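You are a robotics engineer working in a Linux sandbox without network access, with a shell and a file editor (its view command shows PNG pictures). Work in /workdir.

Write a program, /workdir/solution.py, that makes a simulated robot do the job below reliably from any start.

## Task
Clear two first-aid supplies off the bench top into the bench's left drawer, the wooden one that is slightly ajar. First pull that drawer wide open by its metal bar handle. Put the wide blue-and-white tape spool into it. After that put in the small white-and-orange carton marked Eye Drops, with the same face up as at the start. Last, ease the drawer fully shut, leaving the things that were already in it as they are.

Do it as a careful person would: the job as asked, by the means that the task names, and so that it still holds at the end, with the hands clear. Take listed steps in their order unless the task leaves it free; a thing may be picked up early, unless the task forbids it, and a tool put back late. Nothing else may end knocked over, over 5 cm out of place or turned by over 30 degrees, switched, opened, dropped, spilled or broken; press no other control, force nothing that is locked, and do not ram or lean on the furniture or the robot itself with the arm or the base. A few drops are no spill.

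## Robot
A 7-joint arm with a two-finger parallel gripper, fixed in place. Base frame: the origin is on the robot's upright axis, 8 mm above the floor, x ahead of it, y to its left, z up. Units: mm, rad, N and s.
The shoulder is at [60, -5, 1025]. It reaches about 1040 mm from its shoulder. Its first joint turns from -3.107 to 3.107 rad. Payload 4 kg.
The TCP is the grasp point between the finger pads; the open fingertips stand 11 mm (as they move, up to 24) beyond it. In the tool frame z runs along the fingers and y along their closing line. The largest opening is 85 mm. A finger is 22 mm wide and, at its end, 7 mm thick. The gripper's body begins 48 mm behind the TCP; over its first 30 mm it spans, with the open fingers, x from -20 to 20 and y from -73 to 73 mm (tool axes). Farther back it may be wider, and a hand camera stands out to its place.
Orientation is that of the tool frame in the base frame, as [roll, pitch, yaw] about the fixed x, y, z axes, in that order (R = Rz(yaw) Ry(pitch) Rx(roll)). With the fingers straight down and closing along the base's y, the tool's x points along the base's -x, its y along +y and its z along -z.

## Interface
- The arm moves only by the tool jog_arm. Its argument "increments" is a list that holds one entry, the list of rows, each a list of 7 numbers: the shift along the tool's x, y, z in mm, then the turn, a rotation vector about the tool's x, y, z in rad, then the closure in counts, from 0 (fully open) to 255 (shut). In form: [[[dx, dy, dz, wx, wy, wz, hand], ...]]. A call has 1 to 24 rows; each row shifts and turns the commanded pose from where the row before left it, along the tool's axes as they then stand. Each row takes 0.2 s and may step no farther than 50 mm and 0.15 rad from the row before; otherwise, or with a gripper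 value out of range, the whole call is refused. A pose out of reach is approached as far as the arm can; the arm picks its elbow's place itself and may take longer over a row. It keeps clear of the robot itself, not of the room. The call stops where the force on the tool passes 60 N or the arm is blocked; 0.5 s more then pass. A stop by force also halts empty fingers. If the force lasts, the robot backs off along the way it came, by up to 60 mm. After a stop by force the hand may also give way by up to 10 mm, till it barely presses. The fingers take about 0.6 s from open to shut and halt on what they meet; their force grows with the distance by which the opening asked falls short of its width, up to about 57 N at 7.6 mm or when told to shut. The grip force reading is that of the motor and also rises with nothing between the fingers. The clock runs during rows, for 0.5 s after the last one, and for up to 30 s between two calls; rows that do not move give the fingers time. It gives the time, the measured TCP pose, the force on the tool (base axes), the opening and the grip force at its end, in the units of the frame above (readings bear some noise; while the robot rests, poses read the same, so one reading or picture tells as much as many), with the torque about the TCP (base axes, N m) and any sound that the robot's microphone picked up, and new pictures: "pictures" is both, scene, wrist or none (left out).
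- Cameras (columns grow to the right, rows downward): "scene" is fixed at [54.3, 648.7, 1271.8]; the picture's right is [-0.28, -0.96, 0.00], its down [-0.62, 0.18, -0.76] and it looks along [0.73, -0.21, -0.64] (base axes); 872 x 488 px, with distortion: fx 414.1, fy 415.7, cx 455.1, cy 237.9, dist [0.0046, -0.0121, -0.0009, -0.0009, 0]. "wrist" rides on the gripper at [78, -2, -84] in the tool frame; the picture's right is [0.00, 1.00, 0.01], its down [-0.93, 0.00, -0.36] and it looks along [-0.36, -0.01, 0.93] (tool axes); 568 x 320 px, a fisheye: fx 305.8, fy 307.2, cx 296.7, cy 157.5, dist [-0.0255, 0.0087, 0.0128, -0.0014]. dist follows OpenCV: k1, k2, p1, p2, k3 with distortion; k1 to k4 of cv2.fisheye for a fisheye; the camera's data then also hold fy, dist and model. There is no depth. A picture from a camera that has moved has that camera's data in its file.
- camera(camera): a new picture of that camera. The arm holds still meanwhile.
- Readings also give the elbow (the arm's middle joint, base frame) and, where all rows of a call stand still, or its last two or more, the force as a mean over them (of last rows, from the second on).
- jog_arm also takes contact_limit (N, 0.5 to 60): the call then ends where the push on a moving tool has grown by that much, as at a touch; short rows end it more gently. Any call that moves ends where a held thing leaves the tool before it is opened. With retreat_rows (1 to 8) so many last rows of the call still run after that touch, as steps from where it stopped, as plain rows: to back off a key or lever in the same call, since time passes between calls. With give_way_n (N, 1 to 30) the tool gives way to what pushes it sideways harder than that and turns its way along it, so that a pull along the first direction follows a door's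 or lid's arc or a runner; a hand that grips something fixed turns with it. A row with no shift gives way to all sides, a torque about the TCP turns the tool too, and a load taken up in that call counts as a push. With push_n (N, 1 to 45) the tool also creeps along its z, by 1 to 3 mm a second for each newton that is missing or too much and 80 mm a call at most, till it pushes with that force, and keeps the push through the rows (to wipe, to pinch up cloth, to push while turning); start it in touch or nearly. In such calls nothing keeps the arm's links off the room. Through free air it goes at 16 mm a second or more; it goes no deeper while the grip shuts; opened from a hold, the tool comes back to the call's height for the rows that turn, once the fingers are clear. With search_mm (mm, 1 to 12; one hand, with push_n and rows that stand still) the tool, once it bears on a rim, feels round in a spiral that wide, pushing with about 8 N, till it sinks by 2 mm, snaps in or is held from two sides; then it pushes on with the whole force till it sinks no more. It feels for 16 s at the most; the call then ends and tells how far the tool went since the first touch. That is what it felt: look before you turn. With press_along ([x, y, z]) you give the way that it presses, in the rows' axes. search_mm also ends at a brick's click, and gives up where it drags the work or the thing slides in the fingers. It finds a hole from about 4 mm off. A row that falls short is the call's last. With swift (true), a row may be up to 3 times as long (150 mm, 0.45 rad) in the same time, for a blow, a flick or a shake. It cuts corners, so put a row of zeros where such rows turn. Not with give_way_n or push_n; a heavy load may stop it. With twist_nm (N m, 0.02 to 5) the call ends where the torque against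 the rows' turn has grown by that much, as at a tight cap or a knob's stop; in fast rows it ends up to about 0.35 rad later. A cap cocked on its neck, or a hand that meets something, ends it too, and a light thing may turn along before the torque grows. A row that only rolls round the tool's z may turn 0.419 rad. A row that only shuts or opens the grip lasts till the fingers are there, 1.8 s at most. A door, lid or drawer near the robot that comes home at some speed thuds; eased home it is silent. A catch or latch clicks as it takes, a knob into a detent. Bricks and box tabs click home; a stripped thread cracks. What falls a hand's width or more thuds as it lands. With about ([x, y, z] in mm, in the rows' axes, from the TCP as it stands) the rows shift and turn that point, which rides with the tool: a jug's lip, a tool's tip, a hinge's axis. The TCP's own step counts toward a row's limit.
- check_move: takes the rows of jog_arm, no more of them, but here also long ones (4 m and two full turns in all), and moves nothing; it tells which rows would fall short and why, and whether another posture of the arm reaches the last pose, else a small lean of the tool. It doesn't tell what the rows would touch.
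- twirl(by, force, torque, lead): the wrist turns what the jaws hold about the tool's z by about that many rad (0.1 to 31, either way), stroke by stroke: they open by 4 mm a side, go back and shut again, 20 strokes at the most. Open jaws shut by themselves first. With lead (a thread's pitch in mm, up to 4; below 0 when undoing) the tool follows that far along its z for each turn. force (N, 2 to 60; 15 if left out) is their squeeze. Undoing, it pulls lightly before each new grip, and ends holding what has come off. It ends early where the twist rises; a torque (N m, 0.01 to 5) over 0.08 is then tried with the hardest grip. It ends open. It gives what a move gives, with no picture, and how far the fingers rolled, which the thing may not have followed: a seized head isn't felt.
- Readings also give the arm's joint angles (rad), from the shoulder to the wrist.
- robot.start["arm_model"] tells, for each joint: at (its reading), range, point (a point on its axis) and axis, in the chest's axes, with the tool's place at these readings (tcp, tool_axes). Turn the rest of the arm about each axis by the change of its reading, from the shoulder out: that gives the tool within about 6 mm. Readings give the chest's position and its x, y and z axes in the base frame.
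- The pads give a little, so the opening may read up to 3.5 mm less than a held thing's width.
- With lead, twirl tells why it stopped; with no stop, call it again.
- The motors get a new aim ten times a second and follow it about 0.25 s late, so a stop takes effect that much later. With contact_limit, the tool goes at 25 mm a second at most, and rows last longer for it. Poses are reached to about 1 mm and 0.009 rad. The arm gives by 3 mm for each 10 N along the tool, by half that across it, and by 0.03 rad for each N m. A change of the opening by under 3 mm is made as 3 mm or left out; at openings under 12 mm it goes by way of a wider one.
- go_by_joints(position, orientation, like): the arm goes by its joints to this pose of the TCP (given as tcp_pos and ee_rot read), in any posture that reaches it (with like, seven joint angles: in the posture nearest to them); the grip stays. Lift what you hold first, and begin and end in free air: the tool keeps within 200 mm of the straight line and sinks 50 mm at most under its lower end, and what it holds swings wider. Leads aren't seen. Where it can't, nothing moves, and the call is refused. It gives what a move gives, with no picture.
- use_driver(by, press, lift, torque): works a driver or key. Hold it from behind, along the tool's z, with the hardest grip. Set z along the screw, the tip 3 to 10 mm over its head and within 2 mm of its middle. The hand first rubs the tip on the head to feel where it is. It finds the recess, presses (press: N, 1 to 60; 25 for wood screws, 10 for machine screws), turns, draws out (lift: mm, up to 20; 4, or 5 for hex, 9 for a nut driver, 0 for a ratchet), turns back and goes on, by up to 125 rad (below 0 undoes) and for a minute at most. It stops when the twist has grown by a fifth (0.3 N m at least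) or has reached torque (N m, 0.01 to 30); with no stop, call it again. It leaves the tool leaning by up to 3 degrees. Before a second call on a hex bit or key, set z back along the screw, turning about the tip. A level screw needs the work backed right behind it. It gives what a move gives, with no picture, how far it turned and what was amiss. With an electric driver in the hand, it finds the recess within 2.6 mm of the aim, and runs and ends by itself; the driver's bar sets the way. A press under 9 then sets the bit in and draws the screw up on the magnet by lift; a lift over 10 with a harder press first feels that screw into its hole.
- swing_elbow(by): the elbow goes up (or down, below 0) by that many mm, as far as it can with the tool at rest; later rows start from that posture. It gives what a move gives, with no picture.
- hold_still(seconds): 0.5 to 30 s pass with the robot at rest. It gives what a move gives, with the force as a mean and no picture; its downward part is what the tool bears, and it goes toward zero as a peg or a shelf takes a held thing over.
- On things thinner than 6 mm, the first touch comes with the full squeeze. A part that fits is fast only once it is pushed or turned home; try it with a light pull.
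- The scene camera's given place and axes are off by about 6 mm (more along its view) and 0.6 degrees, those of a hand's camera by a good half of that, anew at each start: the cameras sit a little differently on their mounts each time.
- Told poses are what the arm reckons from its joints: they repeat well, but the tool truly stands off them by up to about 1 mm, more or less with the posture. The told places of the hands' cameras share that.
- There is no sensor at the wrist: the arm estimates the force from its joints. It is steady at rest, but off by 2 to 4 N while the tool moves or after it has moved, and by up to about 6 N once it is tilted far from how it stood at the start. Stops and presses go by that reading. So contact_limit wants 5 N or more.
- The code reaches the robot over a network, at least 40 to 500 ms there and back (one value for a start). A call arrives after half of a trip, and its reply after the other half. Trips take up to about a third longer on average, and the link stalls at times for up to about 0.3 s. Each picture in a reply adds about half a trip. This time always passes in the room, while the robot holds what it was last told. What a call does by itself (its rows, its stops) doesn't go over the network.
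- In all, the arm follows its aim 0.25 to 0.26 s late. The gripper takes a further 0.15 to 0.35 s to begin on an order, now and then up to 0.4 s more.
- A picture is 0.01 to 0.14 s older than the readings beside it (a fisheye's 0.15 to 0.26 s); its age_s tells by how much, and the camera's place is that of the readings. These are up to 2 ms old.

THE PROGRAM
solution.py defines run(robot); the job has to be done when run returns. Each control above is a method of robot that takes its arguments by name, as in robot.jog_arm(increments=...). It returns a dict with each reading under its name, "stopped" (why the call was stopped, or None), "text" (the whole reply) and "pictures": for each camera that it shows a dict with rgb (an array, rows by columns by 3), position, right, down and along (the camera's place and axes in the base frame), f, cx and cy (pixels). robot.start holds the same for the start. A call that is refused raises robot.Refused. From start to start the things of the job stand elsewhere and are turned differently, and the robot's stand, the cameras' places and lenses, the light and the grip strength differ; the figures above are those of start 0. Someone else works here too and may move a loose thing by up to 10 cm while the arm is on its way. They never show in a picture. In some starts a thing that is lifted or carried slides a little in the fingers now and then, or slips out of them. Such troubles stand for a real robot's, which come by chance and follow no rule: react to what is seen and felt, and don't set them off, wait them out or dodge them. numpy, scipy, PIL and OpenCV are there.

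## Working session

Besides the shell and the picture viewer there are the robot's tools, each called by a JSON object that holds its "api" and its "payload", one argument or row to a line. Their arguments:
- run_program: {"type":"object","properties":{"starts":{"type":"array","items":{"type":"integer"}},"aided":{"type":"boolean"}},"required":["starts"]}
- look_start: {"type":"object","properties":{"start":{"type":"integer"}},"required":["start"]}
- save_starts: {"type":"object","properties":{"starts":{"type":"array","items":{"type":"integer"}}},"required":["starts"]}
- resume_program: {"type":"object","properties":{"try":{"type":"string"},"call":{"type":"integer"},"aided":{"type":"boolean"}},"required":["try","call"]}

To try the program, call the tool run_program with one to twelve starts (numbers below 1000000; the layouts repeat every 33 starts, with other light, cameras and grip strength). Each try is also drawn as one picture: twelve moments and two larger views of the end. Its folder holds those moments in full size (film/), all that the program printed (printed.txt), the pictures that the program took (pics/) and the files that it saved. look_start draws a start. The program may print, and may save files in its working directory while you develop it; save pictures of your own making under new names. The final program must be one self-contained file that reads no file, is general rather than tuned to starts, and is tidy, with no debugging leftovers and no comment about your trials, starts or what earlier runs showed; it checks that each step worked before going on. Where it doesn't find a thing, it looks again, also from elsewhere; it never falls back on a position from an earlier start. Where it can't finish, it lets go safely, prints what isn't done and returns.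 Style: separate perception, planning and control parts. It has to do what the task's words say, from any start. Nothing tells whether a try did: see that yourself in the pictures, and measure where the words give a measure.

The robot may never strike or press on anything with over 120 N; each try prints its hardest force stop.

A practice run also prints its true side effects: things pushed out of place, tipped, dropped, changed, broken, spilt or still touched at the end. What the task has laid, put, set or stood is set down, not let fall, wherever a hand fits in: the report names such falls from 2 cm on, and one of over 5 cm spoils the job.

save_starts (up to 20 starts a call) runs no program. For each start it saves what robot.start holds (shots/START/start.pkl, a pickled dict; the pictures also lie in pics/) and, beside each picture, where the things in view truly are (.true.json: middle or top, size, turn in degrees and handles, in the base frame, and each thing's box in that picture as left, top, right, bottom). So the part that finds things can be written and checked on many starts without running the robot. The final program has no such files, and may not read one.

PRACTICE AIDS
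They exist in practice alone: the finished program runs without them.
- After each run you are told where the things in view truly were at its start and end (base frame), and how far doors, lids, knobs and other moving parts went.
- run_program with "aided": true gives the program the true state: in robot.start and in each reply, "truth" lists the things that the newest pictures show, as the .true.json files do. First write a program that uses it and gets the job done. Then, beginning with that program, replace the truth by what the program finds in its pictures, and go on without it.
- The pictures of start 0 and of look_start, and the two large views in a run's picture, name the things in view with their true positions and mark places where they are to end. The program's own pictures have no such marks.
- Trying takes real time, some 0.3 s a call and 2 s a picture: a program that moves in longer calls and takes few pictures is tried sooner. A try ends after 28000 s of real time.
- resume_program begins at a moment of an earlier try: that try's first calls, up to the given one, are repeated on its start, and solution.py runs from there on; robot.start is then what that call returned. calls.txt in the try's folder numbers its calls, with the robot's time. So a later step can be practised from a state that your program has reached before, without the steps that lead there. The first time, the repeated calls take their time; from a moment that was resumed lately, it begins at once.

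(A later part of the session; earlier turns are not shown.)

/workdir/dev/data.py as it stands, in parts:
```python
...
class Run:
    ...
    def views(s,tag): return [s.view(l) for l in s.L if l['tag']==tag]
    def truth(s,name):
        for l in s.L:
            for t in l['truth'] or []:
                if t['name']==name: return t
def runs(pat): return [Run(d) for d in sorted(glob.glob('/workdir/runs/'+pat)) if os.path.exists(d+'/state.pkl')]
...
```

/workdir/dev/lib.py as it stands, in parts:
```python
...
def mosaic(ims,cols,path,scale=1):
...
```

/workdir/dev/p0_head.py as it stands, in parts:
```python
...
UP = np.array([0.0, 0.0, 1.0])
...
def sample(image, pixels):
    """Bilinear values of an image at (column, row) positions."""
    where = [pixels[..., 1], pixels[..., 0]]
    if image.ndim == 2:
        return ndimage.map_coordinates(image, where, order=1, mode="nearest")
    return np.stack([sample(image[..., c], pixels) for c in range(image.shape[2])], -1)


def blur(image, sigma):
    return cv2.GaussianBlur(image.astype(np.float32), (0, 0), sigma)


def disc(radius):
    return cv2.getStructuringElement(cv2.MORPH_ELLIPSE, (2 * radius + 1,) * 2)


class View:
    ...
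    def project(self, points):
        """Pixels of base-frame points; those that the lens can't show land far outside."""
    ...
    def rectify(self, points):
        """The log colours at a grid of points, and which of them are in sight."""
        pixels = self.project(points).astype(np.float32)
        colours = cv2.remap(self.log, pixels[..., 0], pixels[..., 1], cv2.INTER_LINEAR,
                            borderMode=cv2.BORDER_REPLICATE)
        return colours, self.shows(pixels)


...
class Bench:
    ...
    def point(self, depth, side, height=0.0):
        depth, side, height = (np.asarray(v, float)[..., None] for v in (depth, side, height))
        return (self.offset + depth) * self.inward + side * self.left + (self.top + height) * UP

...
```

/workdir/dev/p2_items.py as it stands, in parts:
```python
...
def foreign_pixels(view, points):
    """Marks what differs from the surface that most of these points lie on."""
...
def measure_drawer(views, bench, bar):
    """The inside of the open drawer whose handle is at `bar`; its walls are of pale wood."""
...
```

```bash
cd /workdir/dev && cat p4_arm.py p5_drawer.py collect.py hooks.py data.py
```

```text
# ---------------------------------------------------------------------------
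# Control: the arm
# ---------------------------------------------------------------------------

class Arm:
    """Moves in base-frame poses, grips and takes pictures."""

    ROW_TIME = 0.2
    ROWS_PER_CALL = 24

    def __init__(self, robot):
        self.robot = robot
        self.reading = robot.start
        self.closure = 0
        self.camera_shift = np.zeros(3)
        camera = self.view()
        along = self.axes.T @ camera.axes[2]
        self.mount = self.axes.T @ (camera.position - self.position), np.arctan2(-along[0], along[2])

    @property
    def position(self):
        return np.array(self.reading["tcp_pos"], float)

    @property
    def axes(self):
        return Rotation.from_euler("xyz", self.reading["ee_rot"]).as_matrix()

    @property
    def force(self):
        return np.array(self.reading["ft_force"], float)

    @property
    def opening(self):
        return float(self.reading["grip_width"])

    @property
    def squeeze(self):
        return float(self.reading["grip_force"])

    def view(self, camera="wrist"):
        view = View(self.robot.camera(camera=camera)["pictures"][camera])
        if camera == "wrist":
            view.position += self.axes @ self.camera_shift
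            for box in finger_boxes(self.opening):
                view.hide(box_corners(box) @ self.axes.T + self.position, margin=12)
        return view

    def rows_to(self, position, axes, speed):
        """Rows of a straight move from where the tool stands."""
        turn = Rotation.from_matrix(self.axes.T @ axes).as_rotvec()
        way = self.axes.T @ (position - self.position)
        count = int(np.ceil(max(np.linalg.norm(way) / (speed * self.ROW_TIME),
                                np.linalg.norm(turn) / 0.12, 1)))
        steps = Rotation.from_rotvec(np.outer(np.arange(count) / count, turn)).inv().apply(way / count)
        return [[*map(float, step), *map(float, turn / count), self.closure] for step in steps]

    def jog(self, rows, **options):
        """Runs rows; tells whether they all ran without a stop."""
        for first in range(0, len(rows), self.ROWS_PER_CALL):
            self.reading = self.robot.jog_arm(increments=[rows[first:first + self.ROWS_PER_CALL]], **options)
            if self.reading["stopped"]:
                return False
        return True

    def rest(self, rows=1):
        return self.jog([[0.0] * 6 + [self.closure]] * rows)

    def move(self, position, axes=None, speed=200.0, **options):
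        """A straight move; tells whether it ran without a stop."""
        return self.jog(self.rows_to(position, self.axes if axes is None else axes, speed), **options)

    def is_at(self, position, axes, slack):
        turn = Rotation.from_matrix(self.axes.T @ axes).magnitude()
        return np.linalg.norm(position - self.position) < slack and turn < 0.012 * slack

    def go(self, position, axes=None, speed=200.0, slack=4.0):
        """A move through free air that turns the hand the way that its last joint allows."""
        axes = self.axes if axes is None else axes
        turn = (wrap(bearing(position - SHOULDER) - bearing(self.position - SHOULDER))
                + roll_from_arm(position, axes) - roll_from_arm(self.position, self.axes))
        if abs(turn) > 130 * DEG and not np.allclose(axes, self.axes, atol=0.3):
            halfway = Rotation.from_euler("z", turn / 2).as_matrix() @ self.axes
            if not self.move((position + self.position) / 2, halfway, speed):
                return False
        if not self.move(position, axes, speed):
            return False
        if not self.is_at(position, axes, slack) and self.rest() and self.is_at(position, axes, 12.0):
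            self.move(position, axes, speed)
        return not self.reading["stopped"] and self.is_at(position, axes, slack + 3.0)

    def unwind(self, position, axes):
        """Goes to a pose high above the bench by the joints, ending with the elbow up."""
        posture = [bearing(position - SHOULDER), 0.5, 0.0, 1.5, 0.0, 1.0, -roll_from_arm(position, axes)]
        try:
            self.reading = self.robot.go_by_joints(
                position=position.tolist(), like=[float(angle) for angle in posture],
                orientation=Rotation.from_matrix(axes).as_euler("xyz").tolist())
        except self.robot.Refused:
            return self.go(position, axes)
        return self.is_at(position, axes, 8.0)

    def grip(self, opening):
        self.closure = int(round(255 * (1 - np.clip(opening / FULL_OPENING, 0, 1))))
        self.rest()


# ---------------------------------------------------------------------------
# Control: the job
# ---------------------------------------------------------------------------

class Job:
    def __init__(self, robot):
        self.arm = Arm(robot)
        self.bench = None
        self.bar = None           # the middle of the handle's bar as first found
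        self.hold = None
        self.pulled = 0.0         # how far the drawer stands out from there
        self.drag = 0.0           # the force that moves the drawer

    def reach(self, position, axes=None, speed=200.0, slack=4.0):
        if not self.arm.go(position, axes, speed, slack):
            raise Failure(f"the hand did not get to {np.round(position).tolist()}")

    def look(self, eye, target):
        self.reach(*viewing_pose(self.arm.mount, eye, target))
        self.arm.rest()
        return self.arm.view()

    # -- the bench and the drawer

    def find_bench(self):
        """Measures the bench's frame; returns the side coordinate of its left end."""
        arm = self.arm
        arm.grip(FULL_OPENING)
        height = arm.position[2] + 40
        for turn in np.array([0, 0, 50, -100]) * DEG:
            views = [arm.view("scene"), arm.view()]
            for guess in guess_benches(views)[:2]:
                side = np.clip(left_end(views, guess, 14) - 420, *(guess.side(SHOULDER) + np.array([-560, 560])))
                height = max(height, guess.top + 240)
                eyes = [at_height(guess.point(depth, side), height + 120) for depth in (-190, 40, 190)]
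                edge = guess.point(0, side)
                arm.unwind(*viewing_pose(arm.mount, eyes[1], edge))
                self.calibrate_camera(guess.point(260, side), height + 120)
                close = [self.look(eye, (edge + at_height(eye, edge[2])) / 2) for eye in eyes[::-1]]
                self.bench = fit_bench(close)
                if self.bench:
                    return self.follow_edge(close)
            outward = bearing(arm.position - SHOULDER) + turn
            arm.unwind(at_height(SHOULDER + 500 * level(outward), height), tool_axes(outward, 35 * DEG))
        raise Failure("the bench was not found")

    def follow_edge(self, views):
        """Looks further left along the front edge till it is seen to end."""
        bench = self.bench
        end = left_end(views, bench, 4)
        for _ in range(3):
            views = views + [self.look(bench.point(-20, end - 60, 380), bench.point(20, end - 30))]
            end, before = left_end(views, bench, 4), end
            if end - before < 50:
                break
        return end

    def calibrate_camera(self, spot, height):
        """Finds the hand camera's true seat from the fingers, seen against the bare bench top."""
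        arm = self.arm
        view = self.look(at_height(spot, height), spot + 120 * level(bearing(spot - SHOULDER)))
        arm.camera_shift += camera_shift(view, arm.position, arm.axes, arm.opening)

    def sight_bar(self, near, slope, back):
        """Looks at the bar from `back` short of holding it; returns the camera's place and the ray."""
        self.reach(*self.hold.pose(near, slope, back))
        self.arm.rest()
        view = self.arm.view()
        return view.position, find_bar(view, self.bench, near)

    def find_handle(self, end):
        """Finds the first bar handle from the bench's left end."""
        bench = self.bench
        for from_end in (390, 300, 480, 390):
            near = bench.point(-45, end - from_end, -0.145 * bench.top)
            self.hold = plan_bar_hold(bench, near)
            above, axes = self.hold.pose(near, 50 * DEG, 170)
            self.reach(at_height(above, max(bench.top + 120, min(self.arm.position[2], bench.top + 200))), axes)
            eye, ray = self.sight_bar(near, 50 * DEG, 170)
            if ray is None:
                continue
            near = eye + ray * ((near - eye) @ bench.inward) / (ray @ bench.inward)
            sights = [self.sight_bar(near, slope * DEG, 75) for slope in (52, 18, 33)]
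            sights = [(eye, ray)] + [sight for sight in sights if sight[1] is not None]
            if len(sights) >= 3:
                bar, miss = meeting_point(*zip(*sights))
                if miss < 6 and -110 < bench.depth(bar) < 10:
                    self.bar = bar
                    return
            self.reach(*self.hold.pose(near, 50 * DEG, 170))
        raise Failure("the drawer's handle was not found")

    def bar_pose(self, pulled, back=0.0):
        return self.hold.pose(self.bar - pulled * self.bench.inward, self.hold.slope(pulled), back)

    def take_handle(self):
        arm = self.arm
        arm.grip(BAR_OPENING)
        self.reach(*self.bar_pose(self.pulled, back=35), slack=1.0)
        arm.move(*self.bar_pose(self.pulled), contact_limit=12)
        arm.grip(0)
        if not 5 < arm.opening < 18:
            raise Failure("the fingers did not close on the handle")

    def leave_handle(self):
        arm = self.arm
        arm.grip(BAR_OPENING)
        arm.move(arm.position - 35 * arm.axes[:, 2], speed=60)

    def slide_drawer(self, goal, limit):
        """Slides the held drawer slowly; tells whether it got there with no rise in force."""
        arm = self.arm
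        free = arm.move(*self.bar_pose(goal), speed=25, contact_limit=limit)
        self.pulled = float((self.bar - arm.position - BAR_AHEAD * arm.axes[:, 2]) @ self.bench.inward)
        return free


def run(robot):
    J=Job(robot); A=J.arm; T=robot.start['truth']
    dr=[t for t in T if 'drawer' in t['name']][0]; sp=[t for t in T if 'spool' in t['name']][0]; ca=[t for t in T if 'eye' in t['name']][0]
    end=J.find_bench(); B=J.bench
    J.find_handle(end)
    e=J.bar-dr['handles'][0]
    note('RESULT bar err %.1f %.1f %.1f top err %.1f depth %.1f end %.0f'%(e@B.inward,e@B.left,e[2],B.top-sp['foot_top_z'][0],B.depth(J.bar),end-B.side(J.bar)),A.camera_shift)
    J.take_handle()
    for g in (30,130,230,340):
        J.slide_drawer(g,40 if g==30 else 15); note('F',np.array([A.force@B.inward,A.force@B.left,A.force[2],J.pulled]))
    J.leave_handle()
    J.reach(at_height(A.position,B.top+100)); A.grip(85)
    opened=J.pulled; s0=B.side(J.bar); d0=B.depth(J.bar)
    mid=B.point((d0-J.pulled+60-15)/2,s0,-160)
    p,R=viewing_pose(A.mount,at_height(mid,B.top+340),mid)
    A.go(p); A.unwind(p,R)
    _TAG[0]='drawer'
    for s in (-230,-115,0,115,230):
        t=mid+s*B.left; J.look(at_height(t,B.top+160),t)
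    _TAG[0]='survey'
    A.go(at_height(A.position,B.top+150))
    for s in (60,-260):
        t=B.point(200,s0+s); J.look(B.point(120,s0+s,380),t)
    for name,t in (('spool',sp),('carton',ca)):
        _TAG[0]=name; c=np.array(t['centre'])+[4,-3,0]; o=level(bearing(c-SHOULDER)); l=np.cross(UP,o)
        for a,b in ((-110,0),(-20,90),(-20,-90),(0,0)):
            J.look(at_height(c+a*o+b*l,B.top+215),c)
    p,R=J.bar_pose(J.pulled,35)
    J.reach(at_height(p,B.top+120),R)
    J.take_handle()
    for g in (J.pulled-30,130,20,-80):
        J.slide_drawer(g,40 if g>150 else 15); note('F',np.array([A.force@B.inward,A.force@B.left,A.force[2],J.pulled]))
    J.leave_handle()
    J.reach(*J.bar_pose(J.pulled,150))
    pickle.dump(dict(pulled=opened,bench=(B.yaw,B.offset,B.top),bar=J.bar,shift=A.camera_shift,mid=mid),open('state.pkl','wb'))

# ---- development hooks ----
import pickle, atexit
np.set_printoptions(suppress=True,precision=1,linewidth=200)
_LOG=[]; _TXT=open('trace.txt','w'); _TAG=['']
def note(*a): print(*a,file=_TXT,flush=True)
class _Spy:
    def __init__(s,r): s._r=r; s.start=r.start; s.Refused=r.Refused; s.last=r.start
    def __getattr__(s,n):
        f=getattr(s._r,n)
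        def g(**kw):
            try: out=f(**kw)
            except Exception as e: note('   !!',n,e); raise
            if n=='camera':
                _LOG.append(dict(tag=_TAG[0],cam=kw['camera'],pic=out['pictures'][kw['camera']],truth=out.get('truth'),st={k:v for k,v in s.last.items() if k not in('pictures','truth')}))
                note('   pic',len(_LOG)-1,_TAG[0],kw['camera'])
            elif 'tcp_pos' in out:
                s.last=out
                note('   ',n[:3],len(kw['increments'][0]) if 'increments' in kw else '',{k:round(v,1) for k,v in kw.items() if isinstance(v,(int,float))} or '','t',out['time_s'],out['tcp_pos'],'F',out['ft_force'],'w',out['grip_width'],out['grip_force'],'q',np.array(out['joint angles']),(out['stopped'] or '')[:110],[l for l in out['text'].split('\n') if 'sound' in l or 'heard' in l or 'short' in l] or '')
            return out
        return g
def _traced(owner,name,tag=False):
    f=owner[name] if isinstance(owner,dict) else getattr(owner,name)
    def g(*a,**k):
        if tag: old=_TAG[0]; _TAG[0]=name; note('>>',name)
        try: out=f(*a,**k)
        except Failure as e: note('<< FAIL',name,e); raise
        finally:
            if tag: _TAG[0]=old
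        note('<<',name,' '.join(repr(out).replace('np.float64','').split())[:400]); return out
    owner.__setitem__(name,g) if isinstance(owner,dict) else setattr(owner,name,g)
for _n in ('fit_bench','left_end','meeting_point','plan_bar_hold','camera_shift','fit_spool','fit_carton','plan_grasp','plan_place'):
    if _n in globals(): _traced(globals(),_n)
for _n,_f in list(vars(Job).items()):
    if callable(_f) and not _n.startswith('_') and _n not in('look','reach','holding'): _traced(Job,_n,True)
_run=run
def run(robot):
    try: _run(_Spy(robot))
    finally: pickle.dump(_LOG,open('log.pkl','wb'))
import glob, pickle, os, time
from lib import mosaic
def src(*fs): return ''.join(open('/workdir/dev/'+f).read() for f in fs)
exec(src(*sorted(os.path.basename(f) for f in glob.glob('/workdir/dev/p[0-4]*.py'))))
class Run:
    def __init__(s,d):
        s.name=os.path.basename(d); s.L=pickle.load(open(d+'/log.pkl','rb'))
        if os.path.exists(d+'/state.pkl'):
            s.S=pickle.load(open(d+'/state.pkl','rb')); s.bench=Bench(*s.S['bench']); s.bar=s.S['bar']; s.shift=s.S['shift']; s.pulled=s.S.get('pulled')
    def view(s,l):
        v=View(l['pic'])
        if l['cam']=='wrist':
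            R=Rotation.from_euler('xyz',l['st']['ee_rot']).as_matrix(); v.position+=R@s.shift; v.tool=(np.array(l['st']['tcp_pos']),R)
            for b in finger_boxes(l['st']['grip_width']): v.hide(box_corners(b)@R.T+l['st']['tcp_pos'],12)
        return v
    def views(s,tag): return [s.view(l) for l in s.L if l['tag']==tag]
    def truth(s,name):
        for l in s.L:
            for t in l['truth'] or []:
                if t['name']==name: return t
def runs(pat): return [Run(d) for d in sorted(glob.glob('/workdir/runs/'+pat)) if os.path.exists(d+'/state.pkl')]
def show(c): return 255*np.clip((np.exp(c)-6)/np.percentile(np.exp(c),99),0,1)**.7
```

```bash
cd /workdir/dev && cat t_dr.py t_i.py lib.py; ls /workdir /workdir/runs; nproc; free -g; python3 t_dr.py
```

```text
from data import *
ims=[]
for r in runs('011*'):
    B=r.bench; T=r.truth('left drawer of the bench'); V=r.views('drawer'); t0=time.time()
    D=measure_drawer(V,B,r.bar-r.pulled*B.inward)
    S=Surface(V,B,D.floor,(D.front,D.back+20),(D.right,D.left))
    print(r.name,'floor err %.1f width err %.1f  %.1fs'%(D.floor-T['top'][2],D.left-D.right-T['size'][0],time.time()-t0))
    im=cv2.resize(np.dstack([S.taken*120]*3),None,fx=2,fy=2,interpolation=0)
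    for l in r.L:
        if l['tag']=='drawer':
            for t in l['truth']:
                if 'foot_top_z' in t and t['centre'][2]<B.top-50:
                    sz=t['size']; it=Item('spool' if 'spool' in t['name'] else 'c',np.array(t['centre']),t['yaw']*DEG,sz[0],sz[2] if 60<t['tilt']<120 else sz[1],0)
                    cv2.polylines(im,[np.round(2*S.cells(it.foot+it.outline()-S.points[0,0])+.5).astype(np.int32)],True,(255,255,0))
    ims.append(im)
mosaic(ims,2,'a.png',1)
from data import *
np.set_printoptions(precision=1,suppress=True,linewidth=200)
for r in runs('0[01][14]*'):
    B=r.bench; out=r.name[4:].ljust(8)
    d,s=np.mgrid[10:520:2.,-560:340:2.]; P=B.point(d,s+B.side(r.bar),27)
    for n,tn in (('spool','tape spool'),('carton','eye drop carton')):
        T=r.truth(tn); c=np.array(T['centre']); t0=time.time()
        sp=sorted([x for v in r.views('survey')+r.views('find_bench')[:1] for x in spot_items(n,v,P,2.)],key=lambda x:-x[0])
        it=fit_item(n,r.views(n)[:3],sp[0][1],B.top)
        out+=' | '+' '.join('%.1f@%d'%(a,np.linalg.norm((p-c)[:2])) for a,p in sp[:5])
        out+=(' err %s %s yaw %.1f'%((it.foot-c)[:2],np.array([it.length,it.width,it.height])-T['size'],wrap(it.yaw/DEG-T['yaw'],180) if n=='carton' else 0) if it else ' NONE')+' %.1fs'%(time.time()-t0)
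    print(out)
import pickle, json, numpy as np, cv2
from scipy.spatial.transform import Rotation as Rot
np.set_printoptions(suppress=True,precision=1,linewidth=200)
class View:
    def __init__(s,p):
        s.rgb=np.asarray(p['rgb']); s.pos=np.array(p['position'],float)
        s.R=np.array([p['right'],p['down'],p['along']],float)
        s.K=np.array([[p['f'],0,p['cx']],[0,p.get('fy',p['f']),p['cy']],[0,0,1.]])
        s.dist=np.array(p['dist'],float); s.fish=p['model']=='fisheye'
    def project(s,P):
        q=(np.asarray(P,float)-s.pos)@s.R.T
        x,y,z=q[...,0],q[...,1],q[...,2]
        k=s.dist
        if s.fish:
            r=np.hypot(x,y)+1e-9; t=np.arctan2(r,z); t2=t*t
            g=t*(1+t2*(k[0]+t2*(k[1]+t2*(k[2]+t2*k[3]))))/r
            u,v=x*g,y*g; bad=t>1.35
        else:
            zz=np.maximum(z,1e-6);a,b=x/zz,y/zz; r2=np.minimum(a*a+b*b,9)
            g=1+r2*(k[0]+r2*(k[1]+r2*k[4]))
            u=a*g+2*k[2]*a*b+k[3]*(r2+2*a*a); v=b*g+k[2]*(r2+2*b*b)+2*k[3]*a*b; bad=(r2>2.2)|(z<=0)
        out=np.stack([u*s.K[0,0]+s.K[0,2],v*s.K[1,1]+s.K[1,2]],-1)
        out[bad]=-1e4
        return out
    def rays(s,px):
        px=np.asarray(px,float).reshape(-1,1,2)
        n=(cv2.fisheye.undistortPoints(px,s.K,s.dist) if s.fish else cv2.undistortPoints(px,s.K,s.dist)).reshape(-1,2)
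        d=np.c_[n,np.ones(len(n))]@s.R
        return d/np.linalg.norm(d,axis=1,keepdims=True)
    def onz(s,px,z):
        d=s.rays(px); return s.pos+d*((z-s.pos[2])/d[:,2:])
    def warp(s,P):
        m=s.project(P).astype(np.float32)
        return cv2.remap(s.rgb,m[...,0],m[...,1],cv2.INTER_LINEAR)
def shot(n):
    d=pickle.load(open(f'/workdir/shots/{n}/start.pkl','rb'))
    t=json.load(open(f'/workdir/shots/{n}/pics/000_scene.true.json'))['things']
    return d,t
def mosaic(ims,cols,path,scale=1):
    h=max(i.shape[0] for i in ims); w=max(i.shape[1] for i in ims); rows=-(-len(ims)//cols)
    M=np.zeros((rows*h,cols*w,3),np.uint8)
    for k,i in enumerate(ims):
        if i.ndim==2: i=np.dstack([i]*3)
        M[k//cols*h:k//cols*h+i.shape[0],k%cols*w:k%cols*w+i.shape[1]]=np.clip(i,0,255)
    if scale!=1: M=cv2.resize(M,None,fx=scale,fy=scale,interpolation=cv2.INTER_AREA if scale<1 else cv2.INTER_CUBIC)
    cv2.imwrite('/workdir/pics/'+path,M[...,::-1])
/workdir:
dev
pics
runs
shots
solution.py
start0

/workdir/runs:
003_start0
004_start22
004_start23
004_start5
005_start5
006_start5
007_start5
008_start5
009_start5
010_start5
011_start0
011_start1
011_start12
011_start16
011_start20
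011_start21
011_start29
011_start3
011_start30
011_start4
011_start7
011_start9
2
               total        used        free      shared  buff/cache   available
Mem:               3           0           3           0           0           3
Swap:              0           0           0
011_start0 floor err 5.2 width err -6.0  0.7s
011_start1 floor err 10.6 width err -7.0  0.5s
011_start12 floor err 12.4 width err -9.0  0.7s
011_start16 floor err 15.7 width err -9.0  0.7s
011_start20 floor err 6.6 width err -11.0  0.5s
011_start3 floor err 13.8 width err -9.0  0.6s
011_start30 floor err 9.5 width err -10.0  0.5s
011_start4 floor err 4.8 width err -8.0  0.6s
011_start7 floor err 13.3 width err -12.0  0.8s
011_start9 floor err 5.4 width err -10.0  0.8s
```

```bash
cd /workdir/dev && cat > t_v.py <<'E'
from data import *
import sys
r=runs(sys.argv[1])[0]
mosaic([v.rgb for v in r.views(sys.argv[2])],int(sys.argv[3]) if len(sys.argv)>3 else 2,'b.png',1.3)
E
python3 t_v.py 011_start16 drawer; python3 - <<'E'
import sys; sys.path.insert(0,'/workdir/dev')
from data import *
r=runs('011_start16')[0]
for l in r.L:
    if l['tag']=='drawer':
        for t in l['truth']: print(t)
        break
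E
```

```text
{'name': 'left bench drawer', 'centre': [659.0, 85.0, 643.0], 'handles': [[491.0, 219.0, 670.0]], 'moves': 'slides', 'axis': [-0.78, 0.62, 0.0], 'now': 340.2, 'shut_open': [0.0, 340.0]}
{'name': 'tape spool', 'centre': [685.0, -212.0, 798.0], 'size': [42.0, 42.0, 29.0], 'yaw': 23.0, 'tilt': 0, 'foot_top_z': [783.0, 812.0]}
{'name': 'left drawer of the bench', 'top': [704.0, 49.0, 612.0], 'size': [613.0, 412.0], 'yaw': -129.0}
{'name': 'eye drop carton', 'centre': [769.0, -339.0, 800.0], 'size': [54.0, 31.0, 32.0], 'yaw': 55.0, 'tilt': 0, 'foot_top_z': [783.0, 816.0]}
{'name': 'tube cap', 'centre': [441.0, -53.0, 623.0], 'size': [13.0, 13.0, 12.0], 'yaw': -126.0, 'tilt': 83, 'foot_top_z': [616.0, 630.0]}
{'name': 'antiseptic cream tube', 'centre': [474.0, -77.0, 618.0], 'size': [24.0, 17.0, 84.0], 'yaw': -126.0, 'tilt': 83, 'foot_top_z': [604.0, 632.0]}
{'name': 'box of plasters', 'centre': [505.0, 25.0, 626.0], 'size': [73.0, 27.0, 104.0], 'yaw': -179.0, 'tilt': 90, 'foot_top_z': [612.0, 640.0]}
{'name': 'tube cap', 'centre': [565.0, -146.0, 623.0], 'size': [13.0, 13.0, 12.0], 'yaw': -133.0, 'tilt': 83, 'foot_top_z': [616.0, 630.0]}
{'name': 'bite gel tube', 'centre': [594.0, -173.0, 618.0], 'size': [24.0, 17.0, 84.0], 'yaw': -133.0, 'tilt': 83, 'foot_top_z': [604.0, 632.0]}
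{'name': 'box of plasters', 'centre': [639.0, -94.0, 626.0], 'size': [73.0, 27.0, 104.0], 'yaw': -151.0, 'tilt': 90, 'foot_top_z': [612.0, 640.0]}
{'name': 'ear drop carton', 'centre': [612.0, 134.0, 629.0], 'size': [63.0, 31.0, 32.0], 'yaw': -74.0, 'tilt': 0, 'foot_top_z': [612.0, 645.0]}
{'name': 'nose drop carton', 'centre': [679.0, 80.0, 629.0], 'size': [63.0, 31.0, 32.0], 'yaw': -85.0, 'tilt': 0, 'foot_top_z': [612.0, 645.0]}
{'name': 'burn gel carton', 'centre': [751.0, 22.0, 629.0], 'size': [63.0, 31.0, 32.0], 'yaw': -87.0, 'tilt': 0, 'foot_top_z': [612.0, 645.0]}
{'name': 'narrow tablet strip', 'centre': [663.0, 238.0, 615.0], 'size': [43.0, 94.0, 5.0], 'yaw': -108.0, 'tilt': 0, 'foot_top_z': [612.0, 618.0]}
{'name': 'narrow tablet strip', 'centre': [771.0, 159.0, 615.0], 'size': [43.0, 94.0, 5.0], 'yaw': -146.0, 'tilt': 0, 'foot_top_z': [612.0, 618.0]}
```

View /workdir/pics/a.png

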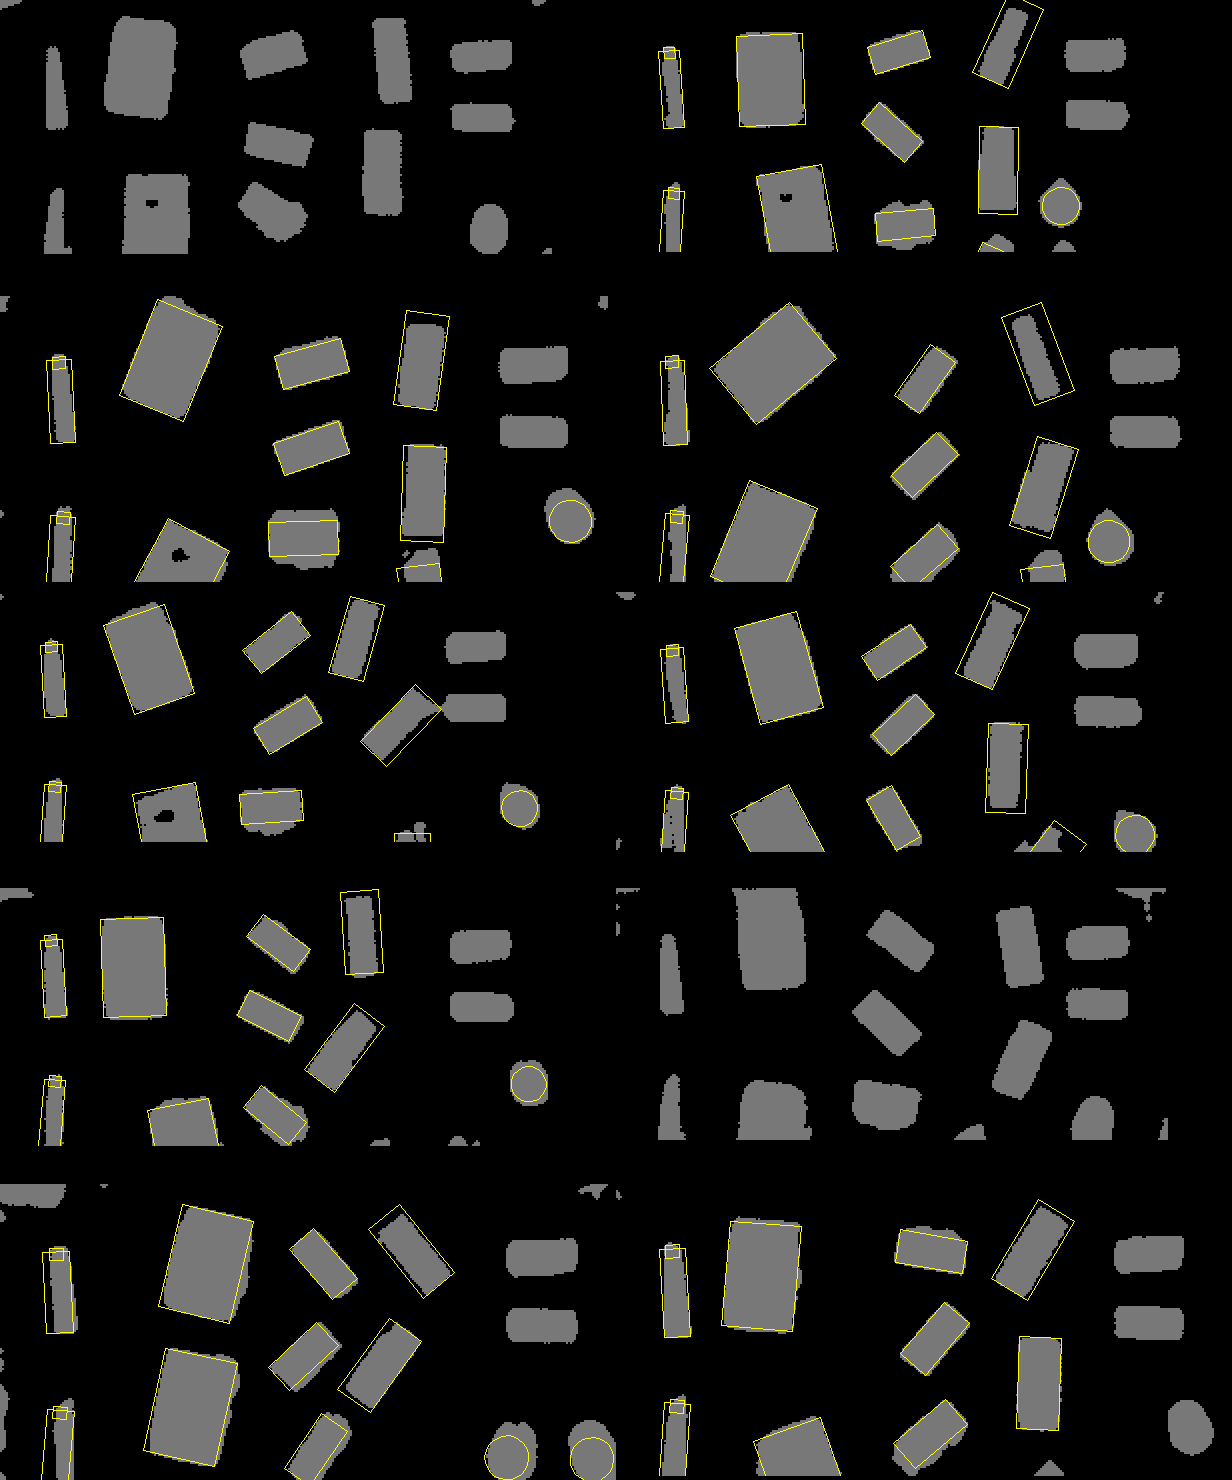

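View /workdir/pics/b.png

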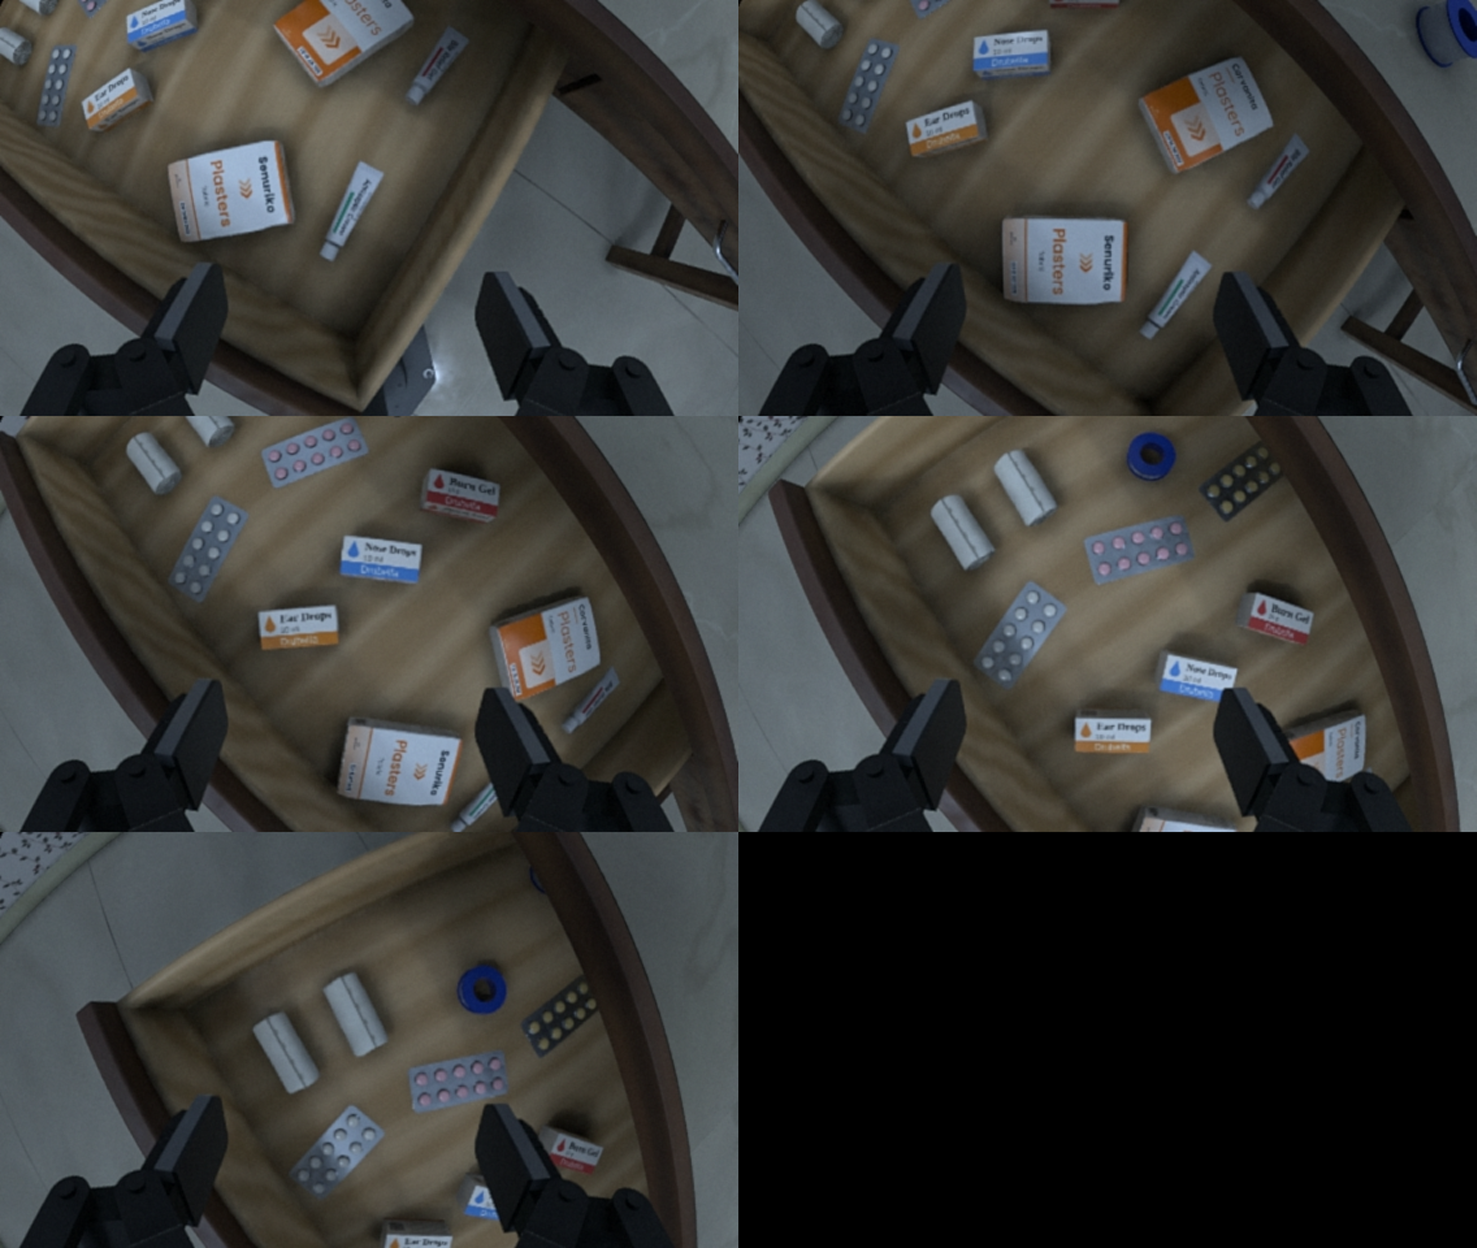

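```bash
cd /workdir/dev && cat > t_fl.py <<'E'
from data import *
def agree(views, points, heights, masks, s1, s2):
    sc=[]
    for z in heights:
        P=points*[1,1,0]+z*UP; det=[]
        for v,m in zip(views,masks):
            c,shown=v.rectify(P); shown&=sample(m,v.project(P))<.5
            w=shown.astype(np.float32); g=c[...,1]*w
            d=blur(g,s1)/(blur(w,s1)+1e-4)-blur(g,s2)/(blur(w,s2)+1e-4)
            det.append((np.tanh(d/.03),blur(w,s2)>.9))
        pairs=[(a[s&t],b[s&t]) for k,(a,s) in enumerate(det) for b,t in det[:k]]
        sc.append(sum(2*a@b for a,b in pairs)/(sum(a@a+b@b for a,b in pairs)+1e-6))
    return heights[np.argmax(sc)],max(sc)
for r in runs('011*'):
    B=r.bench; T=r.truth('left drawer of the bench'); V=r.views('drawer'); t0=time.time()
    D=measure_drawer(V,B,r.bar-r.pulled*B.inward)
    sink=B.top-r.bar[2]
    d,s=np.mgrid[D.front+10:D.back-30:2.,D.right+20:D.left-20:2.]; P=B.point(d,s,-1.5*sink)
    M=[cv2.dilate(foreign_pixels(v,P),disc(3)).astype(np.float32) for v in V]
    out=[agree(V,P,np.arange(B.top-1.8*sink,B.top-1.25*sink,1.5),M,*s) for s in ((.7,2),(1,3),(1.5,4))]
    print(r.name,'prior %.1f'%(B.top-1.5*sink-T['top'][2]),['%.1f %.2f'%(z-T['top'][2],q) for z,q in out],time.time()-t0)
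E
python3 t_fl.py
```

```text
011_start0 prior -0.2 ['-0.8 0.76', '-0.8 0.90', '-0.8 0.95'] 2.9874236583709717
011_start1 prior 0.4 ['-1.4 0.67', '-1.4 0.86', '-1.4 0.93'] 2.2671353816986084
011_start12 prior 1.5 ['0.4 0.78', '0.4 0.90', '-1.1 0.95'] 3.140676975250244
011_start16 prior 3.8 ['0.7 0.78', '0.7 0.90', '0.7 0.95'] 3.37111496925354
011_start20 prior 1.9 ['0.6 0.80', '0.6 0.91', '0.6 0.95'] 2.258405923843384
011_start3 prior 2.8 ['0.3 0.86', '1.8 0.93', '1.8 0.96'] 2.7990150451660156
011_start30 prior -0.2 ['-1.0 0.81', '-1.0 0.91', '-1.0 0.95'] 2.4533400535583496
011_start4 prior 3.1 ['0.3 0.73', '0.3 0.90', '0.3 0.95'] 2.6067841053009033
011_start7 prior 1.1 ['-0.2 0.82', '-0.2 0.92', '-0.2 0.95'] 3.4461402893066406
011_start9 prior 2.4 ['-0.6 0.73', '-0.6 0.89', '-0.6 0.94'] 3.8524844646453857
```

```bash
cd /workdir/dev && python3 - <<'E'
from data import *
import json, collections
D=collections.defaultdict(list)
for n in range(33):
    T=json.load(open(f'/workdir/shots/{n}/pics/000_scene.true.json'))['things']
    for t in T: D[t['name']].append(t)
for k,v in D.items(): print(k,len(v),v[0])
ims=[]
for r in runs('011*'): ims+= [v.rgb for v in r.views('survey')]
mosaic(ims[:12],3,'b.png',1)
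E
```

```text
left bench drawer 33 {'name': 'left bench drawer', 'centre': [784.0, 359.0, 591.0], 'handles': [[589.0, 362.0, 616.0]], 'moves': 'slides', 'axis': [-1.0, 0.01, 0.0], 'now': 37.5, 'shut_open': [0.0, 309.0], 'box': [370, 235, 631, 327]}
tape spool 33 {'name': 'tape spool', 'centre': [717.0, 484.0, 734.0], 'size': [34.0, 34.0, 25.0], 'yaw': -112.0, 'tilt': 0, 'foot_top_z': [722.0, 747.0], 'box': [433, 213, 449, 233]}
eye drop carton 33 {'name': 'eye drop carton', 'centre': [781.0, 95.0, 736.0], 'size': [53.0, 31.0, 28.0], 'yaw': -146.0, 'tilt': 0, 'foot_top_z': [722.0, 750.0], 'box': [576, 168, 603, 190]}
```

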